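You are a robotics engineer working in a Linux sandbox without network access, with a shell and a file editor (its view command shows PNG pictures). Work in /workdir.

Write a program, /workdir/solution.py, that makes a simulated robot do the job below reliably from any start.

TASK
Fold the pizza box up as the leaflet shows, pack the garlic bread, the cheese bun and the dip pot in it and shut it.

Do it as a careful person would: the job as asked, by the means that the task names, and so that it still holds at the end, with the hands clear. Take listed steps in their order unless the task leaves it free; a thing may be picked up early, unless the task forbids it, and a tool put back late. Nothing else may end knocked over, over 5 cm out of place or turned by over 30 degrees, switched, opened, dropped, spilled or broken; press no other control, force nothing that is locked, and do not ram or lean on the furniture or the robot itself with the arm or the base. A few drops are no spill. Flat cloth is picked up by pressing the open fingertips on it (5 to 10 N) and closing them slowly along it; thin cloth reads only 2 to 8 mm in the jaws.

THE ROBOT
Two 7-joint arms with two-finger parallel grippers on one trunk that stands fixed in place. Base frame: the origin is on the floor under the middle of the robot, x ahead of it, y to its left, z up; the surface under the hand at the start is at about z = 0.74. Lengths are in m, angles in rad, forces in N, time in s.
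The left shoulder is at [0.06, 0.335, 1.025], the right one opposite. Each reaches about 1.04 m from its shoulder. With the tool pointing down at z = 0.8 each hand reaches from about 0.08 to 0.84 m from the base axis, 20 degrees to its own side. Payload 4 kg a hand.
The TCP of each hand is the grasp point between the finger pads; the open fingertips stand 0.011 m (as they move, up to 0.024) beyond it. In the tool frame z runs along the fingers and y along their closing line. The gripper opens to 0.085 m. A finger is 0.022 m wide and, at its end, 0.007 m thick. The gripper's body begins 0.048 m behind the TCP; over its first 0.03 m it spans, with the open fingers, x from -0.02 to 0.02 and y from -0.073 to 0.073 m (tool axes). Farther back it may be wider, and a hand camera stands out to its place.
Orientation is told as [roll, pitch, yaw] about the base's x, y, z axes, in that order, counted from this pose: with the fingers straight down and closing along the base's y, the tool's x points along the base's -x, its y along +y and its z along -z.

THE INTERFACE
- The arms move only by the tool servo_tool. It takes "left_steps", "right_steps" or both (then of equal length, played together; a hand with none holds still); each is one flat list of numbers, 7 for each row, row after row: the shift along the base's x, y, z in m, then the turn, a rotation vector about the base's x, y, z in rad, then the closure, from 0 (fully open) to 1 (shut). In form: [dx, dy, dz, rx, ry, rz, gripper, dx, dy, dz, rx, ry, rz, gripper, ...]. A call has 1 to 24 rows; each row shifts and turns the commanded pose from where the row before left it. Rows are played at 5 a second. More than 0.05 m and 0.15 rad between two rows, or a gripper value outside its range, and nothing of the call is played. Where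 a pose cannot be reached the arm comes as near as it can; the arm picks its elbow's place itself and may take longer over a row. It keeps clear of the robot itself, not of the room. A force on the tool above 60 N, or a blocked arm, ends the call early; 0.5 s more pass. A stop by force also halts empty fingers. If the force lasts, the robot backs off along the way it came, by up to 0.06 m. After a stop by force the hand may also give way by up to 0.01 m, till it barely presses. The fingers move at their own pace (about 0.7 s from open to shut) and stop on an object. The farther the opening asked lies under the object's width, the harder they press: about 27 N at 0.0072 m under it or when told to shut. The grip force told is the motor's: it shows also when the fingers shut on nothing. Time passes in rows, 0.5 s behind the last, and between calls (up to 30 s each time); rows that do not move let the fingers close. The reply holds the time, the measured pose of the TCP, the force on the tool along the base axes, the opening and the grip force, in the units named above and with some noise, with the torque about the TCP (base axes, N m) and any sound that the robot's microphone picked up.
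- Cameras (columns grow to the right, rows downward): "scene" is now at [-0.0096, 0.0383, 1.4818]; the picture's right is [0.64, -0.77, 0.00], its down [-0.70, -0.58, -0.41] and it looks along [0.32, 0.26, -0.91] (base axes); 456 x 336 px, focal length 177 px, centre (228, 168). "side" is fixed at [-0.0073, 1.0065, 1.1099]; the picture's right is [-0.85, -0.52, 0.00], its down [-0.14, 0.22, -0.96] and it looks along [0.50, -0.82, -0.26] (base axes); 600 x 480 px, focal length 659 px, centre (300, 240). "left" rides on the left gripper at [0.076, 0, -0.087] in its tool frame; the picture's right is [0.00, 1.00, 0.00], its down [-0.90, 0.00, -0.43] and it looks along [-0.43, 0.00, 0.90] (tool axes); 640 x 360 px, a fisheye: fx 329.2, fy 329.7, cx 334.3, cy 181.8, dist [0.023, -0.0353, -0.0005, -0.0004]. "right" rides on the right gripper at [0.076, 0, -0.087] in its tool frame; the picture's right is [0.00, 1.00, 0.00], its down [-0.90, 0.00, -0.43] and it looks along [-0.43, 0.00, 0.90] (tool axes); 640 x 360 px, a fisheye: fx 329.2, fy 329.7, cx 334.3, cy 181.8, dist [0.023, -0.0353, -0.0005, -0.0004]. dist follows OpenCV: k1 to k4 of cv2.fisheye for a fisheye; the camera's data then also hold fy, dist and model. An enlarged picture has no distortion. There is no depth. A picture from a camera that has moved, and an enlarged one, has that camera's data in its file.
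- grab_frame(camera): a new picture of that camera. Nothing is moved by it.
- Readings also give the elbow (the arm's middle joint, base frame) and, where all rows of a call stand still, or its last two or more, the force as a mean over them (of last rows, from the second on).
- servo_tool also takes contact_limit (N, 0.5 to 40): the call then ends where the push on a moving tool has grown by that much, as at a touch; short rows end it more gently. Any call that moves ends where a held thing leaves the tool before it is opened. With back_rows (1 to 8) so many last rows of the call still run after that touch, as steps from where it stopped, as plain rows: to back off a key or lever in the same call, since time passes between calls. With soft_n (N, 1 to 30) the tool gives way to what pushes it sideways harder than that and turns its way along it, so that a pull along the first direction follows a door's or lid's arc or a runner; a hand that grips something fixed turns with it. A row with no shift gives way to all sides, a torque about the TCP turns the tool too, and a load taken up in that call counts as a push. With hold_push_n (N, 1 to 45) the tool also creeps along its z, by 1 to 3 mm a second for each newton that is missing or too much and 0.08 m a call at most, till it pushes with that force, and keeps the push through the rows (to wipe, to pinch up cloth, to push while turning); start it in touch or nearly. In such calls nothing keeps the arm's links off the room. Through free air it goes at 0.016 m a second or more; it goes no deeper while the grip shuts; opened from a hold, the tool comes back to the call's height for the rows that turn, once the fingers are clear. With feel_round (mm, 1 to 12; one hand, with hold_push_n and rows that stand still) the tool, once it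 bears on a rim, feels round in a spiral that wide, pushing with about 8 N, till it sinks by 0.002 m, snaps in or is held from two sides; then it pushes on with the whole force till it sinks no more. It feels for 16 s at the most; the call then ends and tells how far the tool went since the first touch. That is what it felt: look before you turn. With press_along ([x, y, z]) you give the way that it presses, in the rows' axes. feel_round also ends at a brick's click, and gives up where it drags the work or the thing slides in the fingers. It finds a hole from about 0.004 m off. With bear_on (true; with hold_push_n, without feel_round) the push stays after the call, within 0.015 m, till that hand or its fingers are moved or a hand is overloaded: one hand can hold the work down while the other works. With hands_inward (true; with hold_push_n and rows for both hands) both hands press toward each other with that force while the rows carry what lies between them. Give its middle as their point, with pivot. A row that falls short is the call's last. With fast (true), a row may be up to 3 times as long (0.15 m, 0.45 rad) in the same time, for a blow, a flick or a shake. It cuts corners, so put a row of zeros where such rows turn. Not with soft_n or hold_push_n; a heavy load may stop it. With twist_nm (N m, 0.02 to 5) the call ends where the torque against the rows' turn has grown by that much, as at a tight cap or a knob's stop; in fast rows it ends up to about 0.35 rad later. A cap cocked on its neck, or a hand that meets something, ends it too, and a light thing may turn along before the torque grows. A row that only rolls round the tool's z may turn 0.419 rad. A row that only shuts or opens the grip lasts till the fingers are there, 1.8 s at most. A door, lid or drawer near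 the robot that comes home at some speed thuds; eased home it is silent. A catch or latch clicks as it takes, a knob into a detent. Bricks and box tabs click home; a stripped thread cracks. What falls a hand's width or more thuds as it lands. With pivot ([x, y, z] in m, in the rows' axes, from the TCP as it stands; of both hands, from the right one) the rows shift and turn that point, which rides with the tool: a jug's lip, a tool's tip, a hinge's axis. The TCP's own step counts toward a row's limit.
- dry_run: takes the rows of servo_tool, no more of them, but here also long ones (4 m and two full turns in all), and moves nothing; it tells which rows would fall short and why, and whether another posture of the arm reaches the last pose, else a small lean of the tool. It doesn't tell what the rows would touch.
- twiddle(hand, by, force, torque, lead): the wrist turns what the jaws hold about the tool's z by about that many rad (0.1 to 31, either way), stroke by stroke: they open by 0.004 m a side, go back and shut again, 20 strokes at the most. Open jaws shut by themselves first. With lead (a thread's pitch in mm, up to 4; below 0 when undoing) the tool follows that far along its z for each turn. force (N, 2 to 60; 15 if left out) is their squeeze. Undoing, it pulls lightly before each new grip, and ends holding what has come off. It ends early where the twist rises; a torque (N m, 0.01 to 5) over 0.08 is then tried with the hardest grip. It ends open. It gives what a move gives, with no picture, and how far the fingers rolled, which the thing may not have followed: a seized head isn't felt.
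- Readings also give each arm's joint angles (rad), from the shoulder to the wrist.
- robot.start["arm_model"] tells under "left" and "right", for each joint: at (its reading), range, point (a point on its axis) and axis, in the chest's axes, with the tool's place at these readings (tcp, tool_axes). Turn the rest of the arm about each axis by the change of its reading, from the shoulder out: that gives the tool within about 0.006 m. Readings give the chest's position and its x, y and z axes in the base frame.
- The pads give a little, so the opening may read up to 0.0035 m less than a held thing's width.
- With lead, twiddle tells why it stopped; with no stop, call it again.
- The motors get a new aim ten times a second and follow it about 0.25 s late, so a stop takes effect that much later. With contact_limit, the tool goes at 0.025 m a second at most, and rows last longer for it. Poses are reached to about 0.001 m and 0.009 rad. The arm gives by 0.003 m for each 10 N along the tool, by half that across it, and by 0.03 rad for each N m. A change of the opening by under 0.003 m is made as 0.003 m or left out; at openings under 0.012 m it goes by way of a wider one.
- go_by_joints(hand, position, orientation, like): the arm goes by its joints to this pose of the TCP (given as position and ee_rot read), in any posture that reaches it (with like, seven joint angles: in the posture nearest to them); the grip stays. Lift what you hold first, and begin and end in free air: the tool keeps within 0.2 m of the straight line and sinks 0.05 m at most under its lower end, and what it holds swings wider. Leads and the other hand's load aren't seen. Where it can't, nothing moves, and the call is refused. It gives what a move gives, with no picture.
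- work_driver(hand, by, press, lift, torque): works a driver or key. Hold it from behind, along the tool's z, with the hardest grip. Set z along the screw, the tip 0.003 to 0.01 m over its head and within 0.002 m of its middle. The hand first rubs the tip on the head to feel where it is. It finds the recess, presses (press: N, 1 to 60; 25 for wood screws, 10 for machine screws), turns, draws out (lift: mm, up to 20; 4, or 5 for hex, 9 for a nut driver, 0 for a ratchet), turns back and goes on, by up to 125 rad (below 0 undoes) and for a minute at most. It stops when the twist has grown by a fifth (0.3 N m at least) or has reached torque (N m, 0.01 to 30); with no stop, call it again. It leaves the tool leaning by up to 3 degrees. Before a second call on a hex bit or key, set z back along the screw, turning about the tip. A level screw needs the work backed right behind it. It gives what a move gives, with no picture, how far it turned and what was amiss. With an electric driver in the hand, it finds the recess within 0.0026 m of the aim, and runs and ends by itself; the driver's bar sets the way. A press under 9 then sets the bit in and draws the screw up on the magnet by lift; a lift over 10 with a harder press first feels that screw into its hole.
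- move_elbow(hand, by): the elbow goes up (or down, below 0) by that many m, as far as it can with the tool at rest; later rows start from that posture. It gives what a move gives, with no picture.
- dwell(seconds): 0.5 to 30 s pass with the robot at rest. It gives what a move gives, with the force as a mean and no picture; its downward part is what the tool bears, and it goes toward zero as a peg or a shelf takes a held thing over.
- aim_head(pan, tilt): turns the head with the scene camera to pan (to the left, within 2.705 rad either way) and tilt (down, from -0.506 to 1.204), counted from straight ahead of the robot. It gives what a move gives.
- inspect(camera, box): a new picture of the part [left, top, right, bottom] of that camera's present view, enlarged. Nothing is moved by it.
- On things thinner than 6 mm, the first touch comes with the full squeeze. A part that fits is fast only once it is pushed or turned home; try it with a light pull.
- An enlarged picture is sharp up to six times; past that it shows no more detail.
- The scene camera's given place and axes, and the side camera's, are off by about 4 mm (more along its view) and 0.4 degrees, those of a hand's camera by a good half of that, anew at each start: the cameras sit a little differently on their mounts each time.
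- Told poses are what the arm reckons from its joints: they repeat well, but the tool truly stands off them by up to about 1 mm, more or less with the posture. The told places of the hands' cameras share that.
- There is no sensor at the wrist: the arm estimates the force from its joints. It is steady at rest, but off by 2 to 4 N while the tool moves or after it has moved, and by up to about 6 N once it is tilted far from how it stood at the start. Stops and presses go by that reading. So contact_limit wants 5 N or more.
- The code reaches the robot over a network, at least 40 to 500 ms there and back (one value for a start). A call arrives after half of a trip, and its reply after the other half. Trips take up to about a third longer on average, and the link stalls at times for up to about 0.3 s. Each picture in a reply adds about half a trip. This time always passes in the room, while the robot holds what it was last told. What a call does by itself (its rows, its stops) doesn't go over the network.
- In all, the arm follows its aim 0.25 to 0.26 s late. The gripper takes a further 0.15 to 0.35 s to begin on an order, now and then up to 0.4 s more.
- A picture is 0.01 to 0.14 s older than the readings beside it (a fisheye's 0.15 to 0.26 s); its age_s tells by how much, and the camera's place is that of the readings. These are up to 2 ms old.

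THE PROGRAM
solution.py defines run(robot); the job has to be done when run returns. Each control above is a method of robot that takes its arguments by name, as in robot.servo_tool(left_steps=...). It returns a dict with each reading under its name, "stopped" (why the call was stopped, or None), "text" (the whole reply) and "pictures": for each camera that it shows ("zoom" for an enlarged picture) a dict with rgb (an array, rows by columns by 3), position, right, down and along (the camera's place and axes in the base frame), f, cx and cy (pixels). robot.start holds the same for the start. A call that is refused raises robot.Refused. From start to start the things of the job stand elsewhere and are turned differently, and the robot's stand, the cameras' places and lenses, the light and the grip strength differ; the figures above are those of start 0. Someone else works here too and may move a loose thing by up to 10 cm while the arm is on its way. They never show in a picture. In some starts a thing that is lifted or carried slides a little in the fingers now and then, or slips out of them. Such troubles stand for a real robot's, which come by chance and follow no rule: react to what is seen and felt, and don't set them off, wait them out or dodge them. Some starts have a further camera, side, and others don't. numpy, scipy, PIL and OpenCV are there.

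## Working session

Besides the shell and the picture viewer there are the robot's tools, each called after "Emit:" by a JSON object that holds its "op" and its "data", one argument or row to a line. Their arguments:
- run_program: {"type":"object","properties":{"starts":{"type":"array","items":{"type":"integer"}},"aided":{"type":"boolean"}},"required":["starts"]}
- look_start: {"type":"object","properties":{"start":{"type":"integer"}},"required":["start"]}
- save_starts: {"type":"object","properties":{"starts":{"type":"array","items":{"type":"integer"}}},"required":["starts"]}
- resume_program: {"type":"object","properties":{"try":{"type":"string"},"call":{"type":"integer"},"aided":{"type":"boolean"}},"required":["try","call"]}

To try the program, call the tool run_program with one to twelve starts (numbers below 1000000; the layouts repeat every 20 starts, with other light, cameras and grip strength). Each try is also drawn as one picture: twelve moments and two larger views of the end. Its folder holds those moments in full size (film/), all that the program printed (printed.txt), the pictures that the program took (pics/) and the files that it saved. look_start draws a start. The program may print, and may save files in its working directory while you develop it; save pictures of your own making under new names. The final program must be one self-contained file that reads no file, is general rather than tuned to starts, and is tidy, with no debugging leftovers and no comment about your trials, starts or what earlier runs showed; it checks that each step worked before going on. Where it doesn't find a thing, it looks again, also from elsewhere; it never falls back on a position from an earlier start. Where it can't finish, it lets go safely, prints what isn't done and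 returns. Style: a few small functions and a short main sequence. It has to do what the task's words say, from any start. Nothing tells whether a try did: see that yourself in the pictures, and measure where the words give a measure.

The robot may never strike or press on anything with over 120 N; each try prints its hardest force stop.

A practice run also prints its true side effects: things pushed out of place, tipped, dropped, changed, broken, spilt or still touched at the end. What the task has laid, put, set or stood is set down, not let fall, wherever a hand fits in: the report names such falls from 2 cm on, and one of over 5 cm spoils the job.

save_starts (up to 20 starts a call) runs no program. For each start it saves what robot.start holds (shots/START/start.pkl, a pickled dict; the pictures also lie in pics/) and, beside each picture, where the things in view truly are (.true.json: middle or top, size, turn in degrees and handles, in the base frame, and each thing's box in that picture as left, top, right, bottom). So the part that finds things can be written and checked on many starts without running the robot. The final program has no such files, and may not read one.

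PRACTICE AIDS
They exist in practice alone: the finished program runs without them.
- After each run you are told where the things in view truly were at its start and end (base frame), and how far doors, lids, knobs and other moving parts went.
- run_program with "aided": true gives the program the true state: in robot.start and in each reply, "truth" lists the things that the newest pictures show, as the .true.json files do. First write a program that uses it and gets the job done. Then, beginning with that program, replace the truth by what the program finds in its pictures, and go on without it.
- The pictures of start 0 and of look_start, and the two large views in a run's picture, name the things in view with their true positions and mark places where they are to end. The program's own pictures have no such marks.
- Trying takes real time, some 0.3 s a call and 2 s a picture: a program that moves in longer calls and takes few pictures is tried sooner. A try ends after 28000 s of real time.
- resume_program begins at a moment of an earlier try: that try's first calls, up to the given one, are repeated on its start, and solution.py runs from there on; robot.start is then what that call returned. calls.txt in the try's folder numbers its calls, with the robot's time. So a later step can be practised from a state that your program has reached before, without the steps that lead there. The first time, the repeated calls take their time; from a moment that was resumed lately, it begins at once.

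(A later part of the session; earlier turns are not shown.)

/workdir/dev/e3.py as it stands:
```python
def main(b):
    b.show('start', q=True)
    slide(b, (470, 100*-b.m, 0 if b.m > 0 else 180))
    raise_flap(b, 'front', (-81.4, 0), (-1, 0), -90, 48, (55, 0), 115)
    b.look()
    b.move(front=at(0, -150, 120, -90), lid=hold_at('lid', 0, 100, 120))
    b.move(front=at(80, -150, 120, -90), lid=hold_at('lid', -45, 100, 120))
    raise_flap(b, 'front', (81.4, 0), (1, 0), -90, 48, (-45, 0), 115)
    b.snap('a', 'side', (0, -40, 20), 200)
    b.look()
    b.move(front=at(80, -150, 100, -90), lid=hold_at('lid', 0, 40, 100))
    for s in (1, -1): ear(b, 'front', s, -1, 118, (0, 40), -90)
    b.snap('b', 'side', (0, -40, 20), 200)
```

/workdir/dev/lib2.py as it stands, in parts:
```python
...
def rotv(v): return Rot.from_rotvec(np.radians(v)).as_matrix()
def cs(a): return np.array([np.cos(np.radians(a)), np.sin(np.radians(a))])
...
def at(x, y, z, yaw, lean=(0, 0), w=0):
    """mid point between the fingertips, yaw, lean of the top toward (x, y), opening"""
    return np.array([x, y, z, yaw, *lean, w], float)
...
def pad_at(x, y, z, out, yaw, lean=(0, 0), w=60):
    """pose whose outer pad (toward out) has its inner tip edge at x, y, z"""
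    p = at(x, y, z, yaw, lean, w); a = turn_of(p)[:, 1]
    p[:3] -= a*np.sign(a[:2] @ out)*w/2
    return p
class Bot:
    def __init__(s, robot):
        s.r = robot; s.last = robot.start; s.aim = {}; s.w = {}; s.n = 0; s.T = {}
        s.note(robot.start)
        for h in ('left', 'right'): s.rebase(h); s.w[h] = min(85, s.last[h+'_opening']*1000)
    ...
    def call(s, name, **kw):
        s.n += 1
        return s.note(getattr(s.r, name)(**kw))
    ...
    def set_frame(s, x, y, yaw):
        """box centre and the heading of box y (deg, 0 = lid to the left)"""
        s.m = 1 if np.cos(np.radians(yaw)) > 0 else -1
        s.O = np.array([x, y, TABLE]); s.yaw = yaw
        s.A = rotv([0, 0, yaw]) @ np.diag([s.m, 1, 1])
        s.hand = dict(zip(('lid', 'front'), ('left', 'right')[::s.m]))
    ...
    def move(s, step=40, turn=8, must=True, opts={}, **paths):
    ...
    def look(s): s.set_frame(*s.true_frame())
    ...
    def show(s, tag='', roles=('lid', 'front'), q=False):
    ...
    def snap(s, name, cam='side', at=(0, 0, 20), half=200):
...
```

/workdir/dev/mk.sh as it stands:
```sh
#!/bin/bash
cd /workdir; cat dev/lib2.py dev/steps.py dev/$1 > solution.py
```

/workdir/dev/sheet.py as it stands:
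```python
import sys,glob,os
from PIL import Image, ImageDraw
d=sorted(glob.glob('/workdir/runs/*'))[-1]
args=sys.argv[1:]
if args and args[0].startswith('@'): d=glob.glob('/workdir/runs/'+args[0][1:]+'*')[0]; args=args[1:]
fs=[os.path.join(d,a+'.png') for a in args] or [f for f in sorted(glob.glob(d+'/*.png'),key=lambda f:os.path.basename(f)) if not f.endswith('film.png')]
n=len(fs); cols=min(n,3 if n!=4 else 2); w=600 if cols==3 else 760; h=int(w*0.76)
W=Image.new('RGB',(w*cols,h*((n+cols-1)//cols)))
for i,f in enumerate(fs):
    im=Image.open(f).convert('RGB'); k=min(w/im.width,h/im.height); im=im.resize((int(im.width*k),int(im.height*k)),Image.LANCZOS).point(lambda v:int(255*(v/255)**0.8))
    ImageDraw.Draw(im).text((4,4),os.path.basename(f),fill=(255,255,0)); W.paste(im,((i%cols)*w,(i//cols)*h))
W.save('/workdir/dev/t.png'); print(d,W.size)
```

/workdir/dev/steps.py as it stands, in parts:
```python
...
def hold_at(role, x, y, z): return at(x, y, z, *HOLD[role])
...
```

Emit:
{"op": "run_program", "data": {
  "starts": [8],
  "aided": true
}}

```text
start 8: the program crashed; ended at 1 s after 1 calls; force stops 0; side effects: none; picture: runs/016_start8/film.png
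truly, at the start (base frame, m): pizza box middle [0.463, 0.09, 0.741], turned -174.0 degrees; garlic bread middle [0.236, 0.094, 0.751], turned -81.0 degrees; pizza box inside top [0.463, 0.089, 0.743], turned -174.0 degrees; cheese bun middle [0.253, -0.045, 0.753], turned 25.0 degrees; dip pot middle [0.229, -0.185, 0.753], turned 29.0 degrees; pizza box left front ear middle [0.555, 0.214, 0.741], turned to -0.0 degrees (shut 90.0, open 0.0); pizza box front wall middle [0.451, 0.2, 0.741], turned to -0.0 degrees (shut 90.0, open 0.0); pizza box wall top middle [0.448, 0.228, 0.741], turned to -0.0 degrees (shut 90.0, open 0.0); pizza box inner wall middle [0.445, 0.254, 0.741], turned to 0.0 degrees (shut 90.0, open 0.0); pizza box left side middle [0.568, 0.102, 0.741], turned to 0.0 degrees (shut 90.0, open 0.0); pizza box lid flap middle [0.498, -0.225, 0.741], turned to 0.0 degrees (shut 90.0, open 0.0); pizza box right front ear middle [0.346, 0.19, 0.741], turned to -0.0 degrees (shut 90.0, open 0.0); pizza box lid middle [0.487, -0.125, 0.741], turned to 0.0 degrees (shut 90.0, open 0.0); pizza box right side middle [0.358, 0.079, 0.741], turned to 0.0 degrees (shut 90.0, open 0.0); pizza box left lid wing middle [0.582, -0.117, 0.741], turned to 0.0 degrees (shut 90.0, open 0.0); pizza box right lid wing middle [0.392, -0.138, 0.741], turned to 0.0 degrees (shut 90.0, open 0.0)
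truly, at the end (base frame, m): pizza box middle [0.463, 0.09, 0.741], turned -174.0 degrees; garlic bread middle [0.236, 0.094, 0.751], turned -81.0 degrees; pizza box inside top [0.463, 0.089, 0.743], turned -174.0 degrees; cheese bun middle [0.253, -0.045, 0.753], turned 25.0 degrees; dip pot middle [0.229, -0.185, 0.753], turned 29.0 degrees; pizza box left front ear middle [0.555, 0.214, 0.741], turned to -0.0 degrees (shut 90.0, open 0.0); pizza box front wall middle [0.451, 0.2, 0.741], turned to -0.0 degrees (shut 90.0, open 0.0); pizza box wall top middle [0.448, 0.228, 0.741], turned to -0.0 degrees (shut 90.0, open 0.0); pizza box inner wall middle [0.445, 0.254, 0.741], turned to 0.0 degrees (shut 90.0, open 0.0); pizza box left side middle [0.568, 0.102, 0.741], turned to 0.0 degrees (shut 90.0, open 0.0); pizza box lid flap middle [0.498, -0.225, 0.741], turned to 0.0 degrees (shut 90.0, open 0.0); pizza box right front ear middle [0.346, 0.19, 0.741], turned to -0.0 degrees (shut 90.0, open 0.0); pizza box lid middle [0.487, -0.125, 0.741], turned to 0.0 degrees (shut 90.0, open 0.0); pizza box right side middle [0.358, 0.079, 0.741], turned to 0.0 degrees (shut 90.0, open 0.0); pizza box left lid wing middle [0.582, -0.117, 0.741], turned to 0.0 degrees (shut 90.0, open 0.0); pizza box right lid wing middle [0.392, -0.138, 0.741], turned to 0.0 degrees (shut 90.0, open 0.0)
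truly, parts that move: pizza box left front ear turns from 90 (shut) to 0 (open) degrees: -0 at the start, -0 to -0 on the way, -0 at the end; pizza box front wall turns from 90 (shut) to 0 (open) degrees: -0 at the start, -0 to -0 on the way, -0 at the end; pizza box wall top turns from 90 (shut) to 0 (open) degrees: -0 at the start, -0 to -0 on the way, -0 at the end; pizza box inner wall turns from 90 (shut) to 0 (open) degrees: 0 at the start, 0 to 0 on the way, 0 at the end; pizza box left side turns from 90 (shut) to 0 (open) degrees: 0 at the start, 0 to 0 on the way, 0 at the end; pizza box lid flap turns from 90 (shut) to 0 (open) degrees: 0 at the start, 0 to 0 on the way, 0 at the end; pizza box right front ear turns from 90 (shut) to 0 (open) degrees: -0 at the start, -0 to -0 on the way, -0 at the end; pizza box lid turns from 90 (shut) to 0 (open) degrees: 0 at the start, 0 to 0 on the way, 0 at the end
Traceback (most recent call last):
  File "solution.py", line 124, in run
    b.call('dwell', seconds=0.5); b.look()
                                  ~~~~~~^^
  File "solution.py", line 93, in look
    def look(s): s.set_frame(*s.true_frame())
                              ~~~~~~~~~~~~^^
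  File "solution.py", line 85, in true_frame
    if flat('back wall'): L['lid'] = (0, 134.6)
       ~~~~^^^^^^^^^^^^^
  File "solution.py", line 84, in <lambda>
    flat = lambda *ns: all(abs(T[n]['now']) < 1 for n in ns)
                       ~~~^^^^^^^^^^^^^^^^^^^^^^^^^^^^^^^^^^
  File "solution.py", line 84, in <genexpr>
    flat = lambda *ns: all(abs(T[n]['now']) < 1 for n in ns)
                               ~^^^
KeyError: 'back wall'
```

```bash
cd /workdir && sed -i "s/abs(T\[n\]\['now'\]) < 1 for n in ns/abs(T.get(n, {'now': 0})['now']) < 1 for n in ns/" dev/lib2.py && grep -n "flat = " dev/lib2.py && dev/mk.sh e3.py
```

```text
84:        flat = lambda *ns: all(abs(T.get(n, {'now': 0})['now']) < 1 for n in ns)
```

Emit:
{"op": "run_program", "data": {
  "starts": [8],
  "aided": true
}}

```text
start 8: the program crashed; ended at 49 s after 23 calls; force stops 0; side effects: none; picture: runs/017_start8/film.png
truly, at the start (base frame, m): pizza box middle [0.463, 0.09, 0.741], turned -174.0 degrees; garlic bread middle [0.236, 0.094, 0.751], turned -81.0 degrees; pizza box inside top [0.463, 0.089, 0.743], turned -174.0 degrees; cheese bun middle [0.253, -0.045, 0.753], turned 25.0 degrees; dip pot middle [0.229, -0.185, 0.753], turned 29.0 degrees; pizza box left front ear middle [0.555, 0.214, 0.741], turned to -0.0 degrees (shut 90.0, open 0.0); pizza box front wall middle [0.451, 0.2, 0.741], turned to -0.0 degrees (shut 90.0, open 0.0); pizza box wall top middle [0.448, 0.228, 0.741], turned to -0.0 degrees (shut 90.0, open 0.0); pizza box inner wall middle [0.445, 0.254, 0.741], turned to 0.0 degrees (shut 90.0, open 0.0); pizza box left side middle [0.568, 0.102, 0.741], turned to 0.0 degrees (shut 90.0, open 0.0); pizza box lid flap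 middle [0.498, -0.225, 0.741], turned to 0.0 degrees (shut 90.0, open 0.0); pizza box right front ear middle [0.346, 0.19, 0.741], turned to -0.0 degrees (shut 90.0, open 0.0); pizza box lid middle [0.487, -0.125, 0.741], turned to 0.0 degrees (shut 90.0, open 0.0); pizza box right side middle [0.358, 0.079, 0.741], turned to 0.0 degrees (shut 90.0, open 0.0); pizza box left lid wing middle [0.582, -0.117, 0.741], turned to 0.0 degrees (shut 90.0, open 0.0); pizza box right lid wing middle [0.392, -0.138, 0.741], turned to 0.0 degrees (shut 90.0, open 0.0)
truly, at the end (base frame, m): pizza box middle [0.472, 0.099, 0.742], turned -177.0 degrees; garlic bread middle [0.236, 0.094, 0.751], turned -81.0 degrees; pizza box inside top [0.472, 0.097, 0.743], turned -177.0 degrees; cheese bun middle [0.253, -0.045, 0.753], turned 25.0 degrees; dip pot middle [0.229, -0.185, 0.753], turned 29.0 degrees; pizza box left side middle [0.567, 0.103, 0.762], turned to 56.4 degrees (shut 90.0, open 0.0); pizza box right side middle [0.376, 0.095, 0.761], turned to 52.0 degrees (shut 90.0, open 0.0); pizza box left back ear middle [0.571, -0.007, 0.761], turned to 0.0 degrees (shut 90.0, open 0.0); pizza box left front ear middle [0.562, 0.215, 0.762], turned to 0.0 degrees (shut 90.0, open 0.0); pizza box right back ear middle [0.381, -0.015, 0.76], turned to 0.0 degrees (shut 90.0, open 0.0); pizza box back wall middle [0.477, -0.012, 0.742], turned to -0.0 degrees (shut 90.0, open 0.0); pizza box right front ear middle [0.371, 0.207, 0.76], turned to 0.0 degrees (shut 90.0, open 0.0); pizza box front wall middle [0.467, 0.21, 0.742], turned to 0.0 degrees (shut 90.0, open 0.0); leaflet middle [0.732, 0.025, 0.873], turned -88.0 degrees; pizza box wall top middle [0.466, 0.237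, 0.742], turned to -0.0 degrees (shut 90.0, open 0.0); pizza box inner wall middle [0.465, 0.264, 0.742], turned to -0.0 degrees (shut 90.0, open 0.0)
truly, parts that move: pizza box left front ear turns from 90 (shut) to 0 (open) degrees: -0 at the start, -0 to -0 on the way, 0 at the end; pizza box front wall turns from 90 (shut) to 0 (open) degrees: -0 at the start, -0 to 0.1 on the way, 0 at the end; pizza box wall top turns from 90 (shut) to 0 (open) degrees: -0 at the start, -0 to -0 on the way, -0 at the end; pizza box inner wall turns from 90 (shut) to 0 (open) degrees: 0 at the start, 0 to 0 on the way, -0 at the end; pizza box left side turns from 90 (shut) to 0 (open) degrees: 0 at the start, 0 to 113.4 on the way, 56.4 at the end; pizza box lid flap turns from 90 (shut) to 0 (open) degrees: 0 at the start, 0 to 0 on the way, 0 at the end; pizza box right front ear turns from 90 (shut) to 0 (open) degrees: -0 at the start, -0 to -0 on the way, 0 at the end; pizza box lid turns from 90 (shut) to 0 (open) degrees: 0 at the start, -0.1 to 0 on the way, -0.1 at the end
-106.8  247.2] F[0 0 0] o85 q[-0.2  0.5 -0.7  1.5  0.3  1.3  2.6] box[0. 0.] 0.0d t0 
#4 press L[ -0.5 216.3   6.8] F[-5  3 19] o0 q[-0.3  0.9 -0.7  1.8  0.2  0.5  1.4] F[  0.1 -39.8   6.6] F[-4 -1 19] o0 q[-0.2  0.8 -0.5  2.  -0.2  0.3  1.5] box[-0.1  0. ] 0.0d t0 
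#5 slid L[  8.4 219.1   6.8] F[ 7  5 15] o0 q[-0.3  0.9 -0.6  1.9  0.1  0.3  1.3] F[ -3.5 -36.8   6.9] F[-9  3 19] o0 q[-0.2  0.8 -0.5  2.  -0.2  0.4  1.6] box[-2.2  3.5] 3.3d t0 
#8 down L[56.1  0.   6.7] F[-7  8 26] o0 q[ 0.3  1.  -0.6  1.4  0.1  0.5  1. ] F[-105.8    0.7    2.5] F[0 0 0] o61 q[ 0.7  0.6 -0.   2.1  0.2  0.3  0.6] box[ 0.2 -0.4] 0.1d t0 
#9 push L[56.9 -0.1  6.8] F[ 7  3 21] o0 F[-95.9  -0.5   2.2] F[-14   1   3] o62 box[ 2.  -0.8] -0.2d t0 
#10 top L[57.3 -0.4  7. ] F[ 8  2 22] o0 F[-86.5  -1.7  27.8] F[-13   0   1] o62 box[ 3.2 -1.1] -0.7d t0 ns=33
#11 rel box[ 3.2 -1.2] -0.7d t0 ns=12
#12 over L[58.  -0.7  6.8] F[ 2  3 23] o0 F[-48.    0.6  35.5] F[-4  2  0] o41 box[ 4.2 -1.9] -0.5d t0 ns=106
#13 done box[ 9.2 -1.6] -1.2d t0 ns=52
#17 down L[-44.   -0.8   6.6] F[-7  8 30] o0 q[ 0.3  0.9 -0.5  1.7  0.1  0.3  0.9] F[105.3   0.5   2.4] F[-1  0  2] o60 q[ 0.3  1.  -0.1  1.3  0.1  1.   1.1] box[0. 0.] 0.0d t0 ns=52
#18 push L[-43.6  -1.4   6.6] F[-19   9  36] o0 F[97.9 -0.3  6. ] F[17  1 -2] o62 box[0.2 0. ] 0.2d t0 fs=6 ns=52
#19 top L[-43.4  -1.6   6.6] F[-18   9  36] o0 F[85.4 -0.6 34.5] F[11  0  3] o61 box[ 0.3 -0.2] 0.3d t0 fs=44 ns=52
#20 rel box[ 0.5 -0.7] 0.3d t0 fs=18 ns=52
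#21 over L[-43.1  -1.8   6.5] F[-12   8  32] o0 F[48.2 -0.  36.2] F[ 6  1 -2] o40 box[ 0.8 -1. ] 0.2d t0 fs=113 ns=52
#22 done box[-5.8  0.8] 0.9d t0 fs=56 ns=52
Traceback (most recent call last):
  File "solution.py", line 125, in run
    try: main(b)
         ~~~~^^^
  File "solution.py", line 180, in main
    b.move(front=at(80, -150, 100, -90), lid=hold_at('lid', 0, 40, 100))
    ~~~~~~^^^^^^^^^^^^^^^^^^^^^^^^^^^^^^^^^^^^^^^^^^^^^^^^^^^^^^^^^^^^^^
  File "solution.py", line 56, in move
    cur = {k: s.now(k) for k in paths}; rows = {k: [] for k in paths}
              ~~~~~^^^
  File "solution.py", line 51, in now
    guess = (137-np.degrees(s.last[h+'_joint angles'][6]))*(1 if role == 'lid' else -1)
                            ~~~~~~^^^^^^^^^^^^^^^^^^^
KeyError: 'left_joint angles'
```

View /workdir/runs/017_start8/film.png

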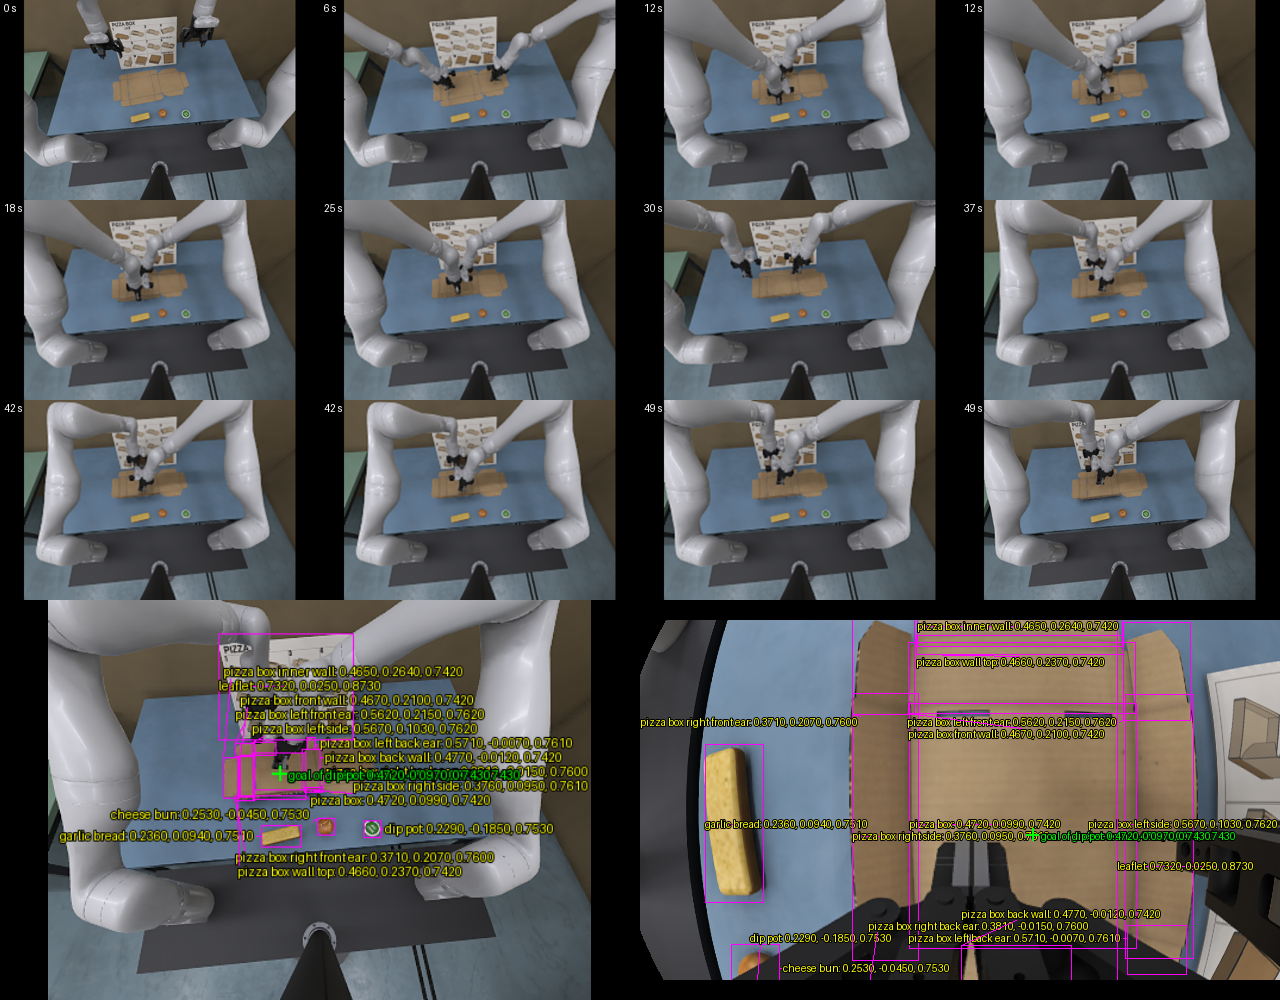

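```bash
cd /workdir && cat runs/017_start8/calls.txt | cut -c1-200; ls runs/017_start8/film
```

```text
1 1.1 s dwell
2 4.3 s servo_tool
3 5.7 s servo_tool
4 7.1 s servo_tool
5 8.7 s servo_tool
6 10.0 s servo_tool
7 12.4 s servo_tool
8 14.2 s servo_tool
9 15.8 s servo_tool
10 18.2 s servo_tool
11 20.8 s servo_tool
12 24.8 s servo_tool
13 28.2 s servo_tool
14 30.2 s servo_tool
15 31.2 s servo_tool
16 33.1 s servo_tool
17 35.0 s servo_tool
18 36.6 s servo_tool
19 39.0 s servo_tool
20 41.6 s servo_tool
21 45.6 s servo_tool
22 49.1 s servo_tool
23 49.2 s inspect
00_0s.png
01_6s.png
02_12s.png
03_12s.png
04_18s.png
05_25s.png
06_30s.png
07_37s.png
08_42s.png
09_42s.png
10_49s.png
11_49s.png
```

```bash
cd /workdir && sed -i "s/        s.last = r$/        if 'left_position' in r: s.last = r/" dev/lib2.py && cat > dev/e4.py <<'E'
def main(b):
    h = lambda z: hold_at('lid', 55, 0, z)
    def p(a, r=36):
        c, s = cs(a); n = np.array([-s, -c]); t = np.array([-c, s])
        q = np.array([-81.4, 1.5])+t*r+n*1.5
        return at(q[0]-8*(1 if a < 140 else 0.5), 0, q[1], -90)
    b.move(front=[at(-140, 0, 90, -90), at(-135, 0, 22, -90)], lid=[h(90), h(12)])
    b.move(lid=h(-3), step=5)
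    def bend(a, wait=0):
        b.move(front=[p(x) for x in list(range(45, a, 12))+[a]], step=10); b.show(f'at {a}', ['front'])
        if wait: b.call('dwell', seconds=wait); b.show('held', ['front'])
        b.move(front=[p(x) for x in range(a, 30, -15)]+[p(30)], step=15); b.show('rel', [])
    bend(110); bend(110, 15); bend(130); bend(150); bend(170); bend(182)
    b.call('dwell', seconds=20); b.show('later', [])
E
dev/mk.sh e4.py
```

```text
(no output)
```

Emit:
{"op": "resume_program", "data": {
  "try": "017_start8",
  "call": 13,
  "aided": true
}}

```text
start 8: the program ran to its end; ended at 99 s after 17 calls; force stops 0; side effects: bread box is still touched; picture: runs/018_start8/film.png
truly, at the start (base frame, m): pizza box middle [0.463, 0.09, 0.741], turned -174.0 degrees; garlic bread middle [0.236, 0.094, 0.751], turned -81.0 degrees; pizza box inside top [0.463, 0.089, 0.743], turned -174.0 degrees; cheese bun middle [0.253, -0.045, 0.753], turned 25.0 degrees; dip pot middle [0.229, -0.185, 0.753], turned 29.0 degrees; pizza box left front ear middle [0.555, 0.214, 0.741], turned to -0.0 degrees (shut 90.0, open 0.0); pizza box front wall middle [0.451, 0.2, 0.741], turned to -0.0 degrees (shut 90.0, open 0.0); pizza box wall top middle [0.448, 0.228, 0.741], turned to -0.0 degrees (shut 90.0, open 0.0); pizza box inner wall middle [0.445, 0.254, 0.741], turned to 0.0 degrees (shut 90.0, open 0.0); pizza box left side middle [0.568, 0.102, 0.741], turned to 0.0 degrees (shut 90.0, open 0.0); pizza box lid flap middle [0.498, -0.225, 0.741], turned to 0.0 degrees (shut 90.0, open 0.0); pizza box right front ear middle [0.346, 0.19, 0.741], turned to -0.0 degrees (shut 90.0, open 0.0); pizza box lid middle [0.487, -0.125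, 0.741], turned to 0.0 degrees (shut 90.0, open 0.0); pizza box right side middle [0.358, 0.079, 0.741], turned to 0.0 degrees (shut 90.0, open 0.0); pizza box left lid wing middle [0.582, -0.117, 0.741], turned to 0.0 degrees (shut 90.0, open 0.0); pizza box right lid wing middle [0.392, -0.138, 0.741], turned to 0.0 degrees (shut 90.0, open 0.0)
truly, at the end (base frame, m): pizza box middle [0.482, 0.101, 0.741], turned -178.0 degrees; garlic bread middle [0.236, 0.094, 0.751], turned -81.0 degrees; pizza box inside top [0.482, 0.099, 0.743], turned -178.0 degrees; cheese bun middle [0.253, -0.045, 0.753], turned 25.0 degrees; dip pot middle [0.229, -0.185, 0.753], turned 29.0 degrees; pizza box right side middle [0.398, 0.098, 0.766], turned to 85.1 degrees (shut 90.0, open 0.0); pizza box left side middle [0.587, 0.104, 0.742], turned to 0.4 degrees (shut 90.0, open 0.0); pizza box right back ear middle [0.386, -0.007, 0.764], turned to -35.6 degrees (shut 90.0, open 0.0); pizza box right front ear middle [0.378, 0.205, 0.764], turned to -35.6 degrees (shut 90.0, open 0.0); pizza box left back ear middle [0.59, -0.006, 0.742], turned to 0.0 degrees (shut 90.0, open 0.0); pizza box back wall middle [0.485, -0.01, 0.741], turned to 0.0 degrees (shut 90.0, open 0.0); pizza box left front ear middle [0.584, 0.216, 0.742], turned to 0.0 degrees (shut 90.0, open 0.0); pizza box front wall middle [0.478, 0.211, 0.742], turned to 0.0 degrees (shut 90.0, open 0.0); pizza box wall top middle [0.477, 0.239, 0.742], turned to -0.0 degrees (shut 90.0, open 0.0); pizza box inner wall middle [0.476, 0.266, 0.742], turned to -0.0 degrees (shut 90.0, open 0.0); leaflet middle [0.732, 0.025, 0.873], turned -88.0 degrees
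truly, parts that move: pizza box left front ear turns from 90 (shut) to 0 (open) degrees: -0 at the start, -0 to -0 on the way, 0 at the end; pizza box front wall turns from 90 (shut) to 0 (open) degrees: -0 at the start, -0 to 0.1 on the way, 0 at the end; pizza box wall top turns from 90 (shut) to 0 (open) degrees: -0 at the start, -0 to -0 on the way, -0 at the end; pizza box inner wall turns from 90 (shut) to 0 (open) degrees: 0 at the start, 0 to 0 on the way, -0 at the end; pizza box left side turns from 90 (shut) to 0 (open) degrees: 0 at the start, 0 to 0.4 on the way, 0.4 at the end; pizza box lid flap turns from 90 (shut) to 0 (open) degrees: 0 at the start, 0 to 0 on the way, 0 at the end; pizza box right front ear turns from 90 (shut) to 0 (open) degrees: -0 at the start, -52.9 to -0 on the way, -35.6 at the end; pizza box lid turns from 90 (shut) to 0 (open) degrees: 0 at the start, 0 to 0 on the way, -0 at the end
#4 at 110 F[-79.9  -0.8  35.7] F[-3  0 -1] o0 box[ 3.  -0.9] 0.0d t0 ns=106
#5 rel box[ 3.  -0.9] 0.0d t0 ns=55
#6 at 110 F[-79.8  -0.4  36.1] F[-4  0  0] o0 box[ 3.  -0.9] 0.0d t0 ns=106
#7 held F[-79.5  -0.3  36.2] F[-4  1 -1] o0 box[ 4.  -0.9] 0.0d t0 ns=105
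#8 rel box[ 4.  -0.9] 0.0d t0 ns=62
#9 at 130 F[-67.5  -0.4  31. ] F[-2  0  2] o0 box[ 4.  -0.9] 0.0d t0 ns=122
#10 rel box[ 4.  -0.9] 0.0d t0 ns=66
#11 at 150 F[-57.9  -0.   23.8] F[-7 -1  6] o0 box[ 4.  -0.9] 0.0d t0 nbe=-7 nfe=-7 ns=139
#12 rel box[ 4.  -0.9] 0.0d t0 nbe=-0 nfe=-0 ns=72
#13 at 170 F[-54.9   0.1  18.9] F[-11  -3  22] o0 box[ 4.  -0.9] 0.0d t0 nbe=-25 nfe=-25 ns=147
#14 rel box[ 4.  -0.9] 0.0d t0 nbe=-14 nfe=-14 ns=79
#15 at 182 F[-51.8  -0.   15.1] F[-9 -4 26] o0 box[ 4.  -0.9] 0.0d t0 nbe=-53 nfe=-53 ns=155
#16 rel box[ 4.  -0.9] 0.0d t0 nbe=-36 nfe=-36 ns=85
#17 later box[ 4.  -0.9] 0.0d t0 nbe=-36 nfe=-36 ns=85
```

```bash
cd /workdir && python3 - <<'E'
s=open('dev/e4.py').read()
s=s.replace("if wait: b.call('dwell', seconds=wait); b.show('held', ['front'])","for w in wait: b.call('dwell', seconds=w)\n        if wait: b.show(f'held {wait}', ['front'])").replace("wait=0","wait=()")
s=s.replace("bend(110); bend(110, 15); bend(130); bend(150); bend(170); bend(182)","bend(135); bend(135); bend(135, [5]); bend(135, [10]); bend(135, [30]); bend(135, [30, 30])")
s=s.replace("h(-3)","h(-8)")
open('dev/e4.py','w').write(s)
E
dev/mk.sh e4.py
```

```text
(no output)
```

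Emit:
{"op": "resume_program", "data": {
  "try": "017_start8",
  "call": 13,
  "aided": true
}}

```text
start 8: the program ran to its end; ended at 189 s after 21 calls; force stops 0; side effects: bread box is still touched; picture: runs/019_start8/film.png
truly, at the start (base frame, m): pizza box middle [0.463, 0.09, 0.741], turned -174.0 degrees; garlic bread middle [0.236, 0.094, 0.751], turned -81.0 degrees; pizza box inside top [0.463, 0.089, 0.743], turned -174.0 degrees; cheese bun middle [0.253, -0.045, 0.753], turned 25.0 degrees; dip pot middle [0.229, -0.185, 0.753], turned 29.0 degrees; pizza box left front ear middle [0.555, 0.214, 0.741], turned to -0.0 degrees (shut 90.0, open 0.0); pizza box front wall middle [0.451, 0.2, 0.741], turned to -0.0 degrees (shut 90.0, open 0.0); pizza box wall top middle [0.448, 0.228, 0.741], turned to -0.0 degrees (shut 90.0, open 0.0); pizza box inner wall middle [0.445, 0.254, 0.741], turned to 0.0 degrees (shut 90.0, open 0.0); pizza box left side middle [0.568, 0.102, 0.741], turned to 0.0 degrees (shut 90.0, open 0.0); pizza box lid flap middle [0.498, -0.225, 0.741], turned to 0.0 degrees (shut 90.0, open 0.0); pizza box right front ear middle [0.346, 0.19, 0.741], turned to -0.0 degrees (shut 90.0, open 0.0); pizza box lid middle [0.487, -0.125, 0.741], turned to 0.0 degrees (shut 90.0, open 0.0); pizza box right side middle [0.358, 0.079, 0.741], turned to 0.0 degrees (shut 90.0, open 0.0); pizza box left lid wing middle [0.582, -0.117, 0.741], turned to 0.0 degrees (shut 90.0, open 0.0); pizza box right lid wing middle [0.392, -0.138, 0.741], turned to 0.0 degrees (shut 90.0, open 0.0)
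truly, at the end (base frame, m): pizza box middle [0.483, 0.102, 0.741], turned -178.0 degrees; garlic bread middle [0.236, 0.094, 0.751], turned -81.0 degrees; pizza box inside top [0.483, 0.101, 0.743], turned -178.0 degrees; cheese bun middle [0.253, -0.045, 0.753], turned 25.0 degrees; dip pot middle [0.229, -0.185, 0.753], turned 29.0 degrees; pizza box right side middle [0.395, 0.099, 0.765], turned to 74.8 degrees (shut 90.0, open 0.0); pizza box left side middle [0.588, 0.107, 0.742], turned to 0.4 degrees (shut 90.0, open 0.0); pizza box left back ear middle [0.593, -0.003, 0.742], turned to 0.0 degrees (shut 90.0, open 0.0); pizza box right back ear middle [0.4, -0.011, 0.765], turned to 0.0 degrees (shut 90.0, open 0.0); pizza box back wall middle [0.487, -0.008, 0.741], turned to 0.0 degrees (shut 90.0, open 0.0); pizza box right front ear middle [0.39, 0.211, 0.765], turned to 0.0 degrees (shut 90.0, open 0.0); pizza box left front ear middle [0.583, 0.219, 0.742], turned to 0.0 degrees (shut 90.0, open 0.0); pizza box front wall middle [0.478, 0.213, 0.742], turned to 0.0 degrees (shut 90.0, open 0.0); pizza box wall top middle [0.477, 0.24, 0.742], turned to -0.0 degrees (shut 90.0, open 0.0); pizza box inner wall middle [0.475, 0.267, 0.742], turned to -0.0 degrees (shut 90.0, open 0.0); leaflet middle [0.732, 0.025, 0.873], turned -88.0 degrees
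truly, parts that move: pizza box left front ear turns from 90 (shut) to 0 (open) degrees: -0 at the start, -0 to -0 on the way, 0 at the end; pizza box front wall turns from 90 (shut) to 0 (open) degrees: -0 at the start, -0 to -0 on the way, 0 at the end; pizza box wall top turns from 90 (shut) to 0 (open) degrees: -0 at the start, -0 to -0 on the way, -0 at the end; pizza box inner wall turns from 90 (shut) to 0 (open) degrees: 0 at the start, 0 to 0 on the way, -0 at the end; pizza box left side turns from 90 (shut) to 0 (open) degrees: 0 at the start, 0 to 0.4 on the way, 0.4 at the end; pizza box lid flap turns from 90 (shut) to 0 (open) degrees: 0 at the start, 0 to 0 on the way, 0 at the end; pizza box right front ear turns from 90 (shut) to 0 (open) degrees: -0 at the start, -0 to -0 on the way, 0 at the end; pizza box lid turns from 90 (shut) to 0 (open) degrees: 0 at the start, 0 to 0 on the way, 0 at the end
#4 at 135 F[-65.7  -0.8  29.2] F[-4  0  2] o0 box[ 2.1 -1.9] 0.0d t0 ns=127
#5 rel box[ 2.3 -1.9] 0.2d t0 ns=64
#6 at 135 F[-65.1  -0.3  29.2] F[-2  0  4] o0 box[ 2.6 -1.9] 0.2d t0 ns=128
#7 rel box[ 2.8 -1.9] 0.2d t0 ns=68
#8 at 135 F[-65.2  -0.   28.9] F[-2  0  2] o0 box[ 2.8 -1.9] 0.2d t0 ns=127
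#9 held [5] F[-64.8   0.   28.8] F[-1  1  2] o0 box[ 3.1 -1.9] 0.0d t0 ns=128
#10 rel box[ 3.1 -1.9] 0.0d t0 ns=75
#11 at 135 F[-65.2  -0.1  29. ] F[-3  0  1] o0 box[ 3.3 -1.9] 0.2d t0 ns=127
#12 held [10] F[-65.7  -0.1  28.9] F[-2  1  1] o0 box[ 3.3 -2.2] 0.3d t0 ns=126
#13 rel box[ 3.6 -2.1] 0.3d t0 ns=75
#14 at 135 F[-65.6   0.2  29. ] F[1 1 2] o0 box[ 3.6 -2.1] 0.3d t0 ns=126
#15 held [30] F[-66.    0.2  28.9] F[1 1 2] o0 box[ 4.1 -2.6] 0.5d t0 ns=125
#16 rel box[ 4.1 -2.6] 0.5d t0 ns=75
#17 at 135 F[-65.6   0.6  29.1] F[-1  1  3] o0 box[ 4.1 -2.6] 0.5d t0 ns=125
#19 held [30, 30] F[-65.6   0.4  28.8] F[-1  1  2] o0 box[ 5.1 -2.9] 0.7d t0 ns=124
#20 rel box[ 5.1 -2.9] 0.7d t0 ns=75
#21 later box[ 5.1 -2.9] 0.7d t0 ns=75
```

```bash
cd /workdir
cat > dev/steps.py <<'E'
HOLD = {'lid': (90, (0, 25)), 'front': (-90, (0, -25))}
OTHER = {'lid': 'front', 'front': 'lid'}
def hold_at(role, x, y, z): return at(x, y, z, *HOLD[role])
def raised(p, z): q = p.copy(); q[2] = z; return q
def slide(b, goal):
    spots = {'front': (0, -40), 'lid': (0, 216)}
    P = lambda z: {k: hold_at(k, *v, z) for k, v in spots.items()}
    b.move(**P(120)); b.move(**P(14)); b.move(step=4, **P(1))
    x, y, yaw = b.O[0], b.O[1], b.yaw; d = (goal[2]-yaw+180) % 360-180
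    A0, O0 = b.A.copy(), b.O.copy(); paths = {k: [] for k in spots}
    for t in np.linspace(0, 1, 6)[1:]:
        R = A0.T @ rotv([0, 0, d*t]) @ A0; o = A0.T @ np.array([goal[0]-x, goal[1]-y, 0])*t
        for k, v in spots.items():
            p = hold_at(k, *(o+R @ [*v, 1])); p[3] += d*t*b.m; p[4:6] = R[:2, :2] @ p[4:6]; paths[k].append(p)
    b.move(step=10, **paths); b.set_frame(*goal); b.show('slid')
    b.move(**P(90)); b.look()
class Flap:
    def __init__(s, b, role, hinge, out, yaw, L, hold):
        s.b, s.role, s.hinge, s.out, s.yaw, s.L, s.hold = b, role, np.array(hinge, float), np.array(out, float), yaw, L, np.array(hold, float)
    def p(s, d, z, l=4, w=60): return pad_at(*(s.hinge+s.out*d), z, s.out, s.yaw, s.out*l, w)
    def h(s, k=0, z=-8): return hold_at(OTHER[s.role], *(s.hold+s.out*k), z)
    def go(s, a, c, **k): return s.b.move(**{s.role: a, OTHER[s.role]: c}, **k)
    def arc(s, a, dr, dz=0, l=4, w=60): return s.p(s.L*cs(a)[0]-dr, s.L*cs(a)[1]-dz, l, w)
    def face(s, a, w=30):
        c, n = cs(a); r = s.L*0.72
        return s.p(r*c+1.5*n, 1.5+r*n-1.5*c, 4, w)
    def lift(s, dr=13.5, top=36):
        p, h, go, arc, L, b = s.p, s.h, s.go, s.arc, s.L, s.b
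        go([p(L+6, 90), p(L+6, 10)], [h(0, 90), h(0, 14)])
        go(p(L+6, -1), h(0), step=4)
        go([p(L, -1), p(L-dr, -1)], [h(0), h(dr*0.8)], step=5); b.show('push')
        go([arc(a, dr, a*0.05) for a in range(4, top+1, 4)], h(dr*0.8)); b.show('top')
        go([arc(top-10, 8), arc(top-18, 0), arc(top-22, -7), p(L+6, 1.5, 10)], [h(7), h(3), h(0)], step=5); b.show('rel', [])
    def second(s): return [s.p(s.L-2, 1.5, 10)]+[s.arc(a, 6, 10, 10) for a in (20, 30, 40, 50)]
    def crease(s, final):
        s.go(s.second()+[s.face(a) for a in [*range(70, final, 15), final]], [s.h(0), s.h(4)], step=8)
        s.b.call('dwell', seconds=5); s.b.show('over')
        s.go([s.face(a) for a in range(final-15, 50, -15)]+[raised(s.face(55), 90)], [s.h(2)]*5+[s.h(0)], step=15)
        s.b.move(**{OTHER[s.role]: s.h(0, 90)}); s.b.show('done', [])
def ear(b, role, s, e, final, hold, yaw, tilt=0):
    H = np.array([s*81.4, e*83.3]); other = OTHER[role]
    def p(a, z=27, r=40):
        c, sn = cs(a); t = np.array([-s*sn, e*c]); n = np.array([s*c, e*sn])
        return at(*(H+[s*tilt, 0]+t*r+n*(1.5+8*abs(n[0])+11*abs(n[1]))), z, yaw)
    h = lambda z: hold_at(other, *hold, z)
    go = lambda a, c, **k: b.move(**{role: a, other: c}, **k)
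    go([p(-25, 90), p(-25)], [h(90), h(14)])
    go(p(-20), h(-3), step=5)
    go([p(a) for a in list(range(0, final, 15))+[final]], h(-3), step=12); b.call('dwell', seconds=4); b.show('ear')
    go([p(a) for a in range(final-20, 60, -20)]+[p(65, 90)], h(-3), step=15); b.move(**{other: h(90)}); b.show('done', [])
E
cat > dev/e3.py <<'E'
def main(b):
    slide(b, (470, 100*-b.m, 0 if b.m > 0 else 180))
    for s in (-1, 1):
        b.move(front=at(s*100, -150, 120, -90), lid=hold_at('lid', -s*50, 100, 120))
        f = Flap(b, 'front', (s*81.4, 0), (s, 0), -90, 48, (-s*55, 0)); f.lift(); f.crease(141); b.look()
        b.move(front=at(s*100, -150, 120, -90), lid=hold_at('lid', -s*50, 100, 120))
    for s in (1, -1):
        ear(b, 'front', s, -1, 160, (-s*20, 60), -90, 5); b.look()
    b.move(front=at(0, -200, 120, 0), lid=hold_at('lid', 0, 100, 120))
    b.snap('a', 'side', (0, -40, 20), 160); b.snap('b', 'front'); b.snap('c', 'lid')
E
dev/mk.sh e3.py
```

```text
(no output)
```

Emit:
{"op": "run_program", "data": {
  "starts": [8],
  "aided": true
}}

```text
start 8: the program ran to its end; ended at 104 s after 44 calls; force stops 0; side effects: none; picture: runs/020_start8/film.png
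truly, at the start (base frame, m): pizza box middle [0.463, 0.09, 0.741], turned -174.0 degrees; garlic bread middle [0.236, 0.094, 0.751], turned -81.0 degrees; pizza box inside top [0.463, 0.089, 0.743], turned -174.0 degrees; cheese bun middle [0.253, -0.045, 0.753], turned 25.0 degrees; dip pot middle [0.229, -0.185, 0.753], turned 29.0 degrees; pizza box left front ear middle [0.555, 0.214, 0.741], turned to -0.0 degrees (shut 90.0, open 0.0); pizza box front wall middle [0.451, 0.2, 0.741], turned to -0.0 degrees (shut 90.0, open 0.0); pizza box wall top middle [0.448, 0.228, 0.741], turned to -0.0 degrees (shut 90.0, open 0.0); pizza box inner wall middle [0.445, 0.254, 0.741], turned to 0.0 degrees (shut 90.0, open 0.0); pizza box left side middle [0.568, 0.102, 0.741], turned to 0.0 degrees (shut 90.0, open 0.0); pizza box lid flap middle [0.498, -0.225, 0.741], turned to 0.0 degrees (shut 90.0, open 0.0); pizza box right front ear middle [0.346, 0.19, 0.741], turned to -0.0 degrees (shut 90.0, open 0.0); pizza box lid middle [0.487, -0.125, 0.741], turned to 0.0 degrees (shut 90.0, open 0.0); pizza box right side middle [0.358, 0.079, 0.741], turned to 0.0 degrees (shut 90.0, open 0.0); pizza box left lid wing middle [0.582, -0.117, 0.741], turned to 0.0 degrees (shut 90.0, open 0.0); pizza box right lid wing middle [0.392, -0.138, 0.741], turned to 0.0 degrees (shut 90.0, open 0.0)
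truly, at the end (base frame, m): pizza box middle [0.475, 0.101, 0.742], turned -179.0 degrees; garlic bread middle [0.236, 0.094, 0.751], turned -81.0 degrees; pizza box inside top [0.475, 0.1, 0.743], turned -179.0 degrees; cheese bun middle [0.253, -0.045, 0.753], turned 25.0 degrees; dip pot middle [0.229, -0.185, 0.753], turned 29.0 degrees; pizza box back wall middle [0.478, -0.009, 0.741], turned to -0.0 degrees (shut 90.0, open 0.0); pizza box inner wall middle [0.471, 0.266, 0.742], turned to -0.0 degrees (shut 90.0, open 0.0); pizza box left back ear middle [0.568, -0.007, 0.764], turned to 0.1 degrees (shut 90.0, open 0.0); pizza box right back ear middle [0.386, -0.011, 0.763], turned to 0.0 degrees (shut 90.0, open 0.0); pizza box wall top middle [0.472, 0.24, 0.742], turned to -0.0 degrees (shut 90.0, open 0.0); pizza box front wall middle [0.472, 0.212, 0.742], turned to 0.0 degrees (shut 90.0, open 0.0); pizza box left front ear middle [0.536, 0.187, 0.774], turned to 88.5 degrees (shut 90.0, open 0.0); pizza box right front ear middle [0.408, 0.183, 0.776], turned to 90.0 degrees (shut 90.0, open 0.0); pizza box lid middle [0.48, -0.115, 0.741], turned to -0.0 degrees (shut 90.0, open 0.0); pizza box left side middle [0.565, 0.104, 0.764], turned to 68.7 degrees (shut 90.0, open 0.0); pizza box right side middle [0.384, 0.099, 0.763], turned to 65.4 degrees (shut 90.0, open 0.0)
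truly, parts that move: pizza box left front ear turns from 90 (shut) to 0 (open) degrees: -0 at the start, -0 to 153.9 on the way, 88.5 at the end; pizza box front wall turns from 90 (shut) to 0 (open) degrees: -0 at the start, -0 to -0 on the way, 0 at the end; pizza box wall top turns from 90 (shut) to 0 (open) degrees: -0 at the start, -0 to -0 on the way, -0 at the end; pizza box inner wall turns from 90 (shut) to 0 (open) degrees: 0 at the start, 0 to 0 on the way, -0 at the end; pizza box left side turns from 90 (shut) to 0 (open) degrees: 0 at the start, 0 to 133 on the way, 68.7 at the end; pizza box lid flap turns from 90 (shut) to 0 (open) degrees: 0 at the start, 0 to 0 on the way, 0 at the end; pizza box right front ear turns from 90 (shut) to 0 (open) degrees: -0 at the start, -0 to 155.6 on the way, 90 at the end; pizza box lid turns from 90 (shut) to 0 (open) degrees: 0 at the start, 0 to 0 on the way, -0 at the end
#5 slid L[  6.2 218.2   7. ] F[ 6  4 11] o0 F[ -3.  -37.5   6.9] F[-7  3 14] o0 box[-2.5  2.7] 2.9d t0 
#10 push L[55.9 -0.5  7. ] F[ 7  3 17] o0 F[-96.6  -0.2   1.9] F[-16   3   3] o62 box[ 1.1 -0.8] 0.1d t0 
#11 top L[55.9 -0.5  7. ] F[ 7  3 16] o0 F[-85.3  -1.4  28.7] F[-13   1   0] o62 box[ 4.2 -1.4] -0.4d t0 ns=34
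#12 rel box[ 4.4 -1.4] -0.5d t0 ns=13
#14 over L[56.8 -1.2  7. ] F[ 2  4 19] o0 F[-41.1   1.   28.2] F[-1  1  4] o30 box[ 6.  -2.6] -0.8d t0 ns=127
#16 done box[ 5.9 -1.5] -0.8d t0 ns=73
#21 push L[-53.   -1.2   6.6] F[-16   9  30] o0 F[97.5 -0.2  5.7] F[19  4 -2] o62 box[ 0. -1.] 0.0d t0 fs=5 ns=73
#22 top L[-52.8  -1.4   6.6] F[-15   9  30] o0 F[84.9 -0.4 34.2] F[12  3  3] o62 box[ 0. -1.] 0.0d t0 fs=43 ns=73
#23 rel box[ 0. -1.] 0.0d t0 fs=18 ns=73
#25 over L[-52.4  -2.    6.8] F[-6  7 28] o0 F[42.7 -0.1 28.8] F[2 1 4] o30 box[ 0.6 -1.6] 0.4d t0 fs=133 ns=73
#27 done box[-0.7 -0.8] 0.3d t0 fs=77 ns=73
#32 ear L[-19.4  59.1   6.8] F[-3  2 17] o0 F[ 61.  -50.3  28.3] F[-1  0 -1] o0 box[ 0.6 -0.2] -0.1d t0 ffe=153 fs=69 ns=73
#34 done box[ 0.5 -0. ] -0.0d t0 ffe=89 fs=69 ns=73
#38 ear L[21.2 58.   7. ] F[-2  3 15] o0 F[-60.4 -50.3  28.2] F[ 1  2 -2] o0 box[ 2.3 -1.3] -0.5d t0 ffe=89 fs=69 nfe=156 ns=65
#40 done box[ 2.  -0.9] -0.7d t0 ffe=88 fs=69 nfe=90 ns=65
```

```bash
cd /workdir && python3 dev/sheet.py
```

```text
/workdir/runs/020_start8 (1800, 456)
```

View /workdir/dev/t.png

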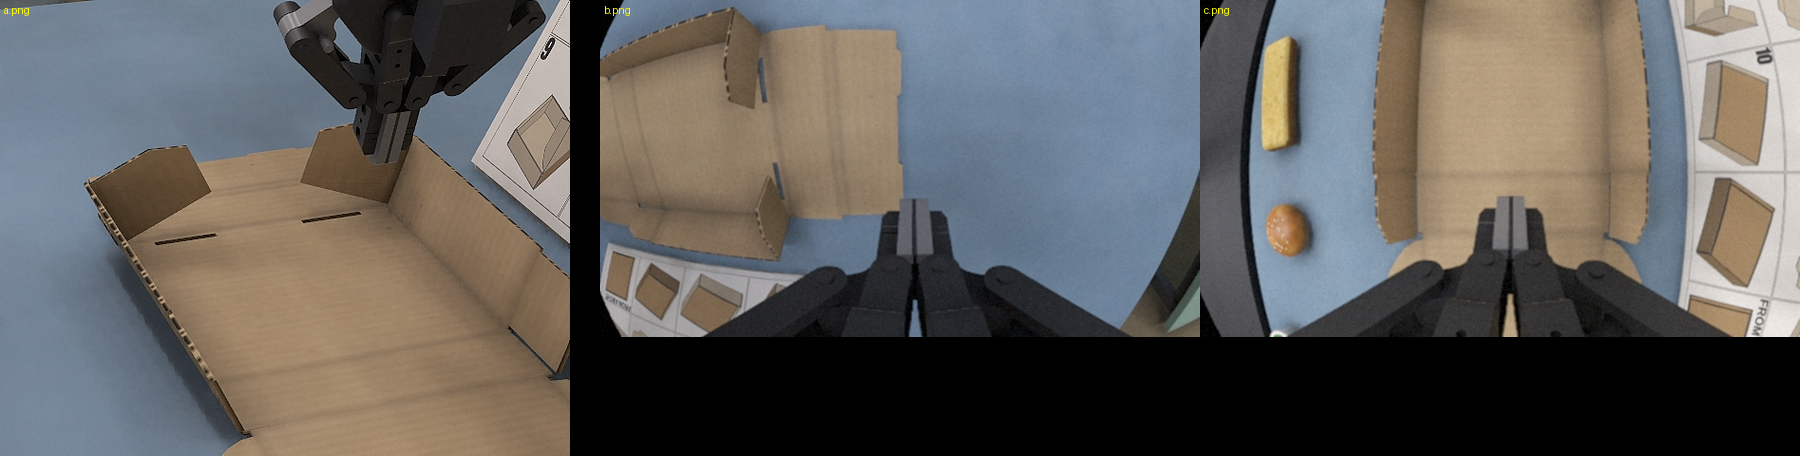

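```bash
cd /workdir && cat > dev/e5.py <<'E'
def main(b):
    b.watch = ('fs', 'ns', 'ffe', 'nfe', 'fw', 'wt', 'iw')
    f = Flap(b, 'front', (0, -139), (0, -1), 0, 48, (0, 30)); f.lift(12)
    b.move(lid=[hold_at('lid', 0, 30, 14), hold_at('lid', 0, 62, 14)]); b.move(lid=hold_at('lid', 0, 62, -4), step=5)
    P = lambda y, z, l=10, w=30: pad_at(0, y, z, (0, -1), 0, (0, -l), w)
    b.move(front=f.second(), step=8); b.show('second', ['front'])
    for y, z, l in ((-150, 32, 10), (-135, 38, 10), (-115, 48, 10), (-100, 60, 15), (-85, 68, 20), (-65, 66, 20), (-52, 54, 20)):
        b.move(front=P(y, z, l), step=8); b.show(f'{y},{z}', ['front'])
    b.call('dwell', seconds=4)
    b.snap('a', 'side', (0, -80, 40), 130)
    b.move(front=[P(-65, 70, 20), P(-85, 90, 15), P(-110, 110, 10)], step=10); b.show('rel', ['front'])
    b.snap('b', 'side', (0, -80, 40), 130)
E
dev/mk.sh e5.py
```

```text
(no output)
```

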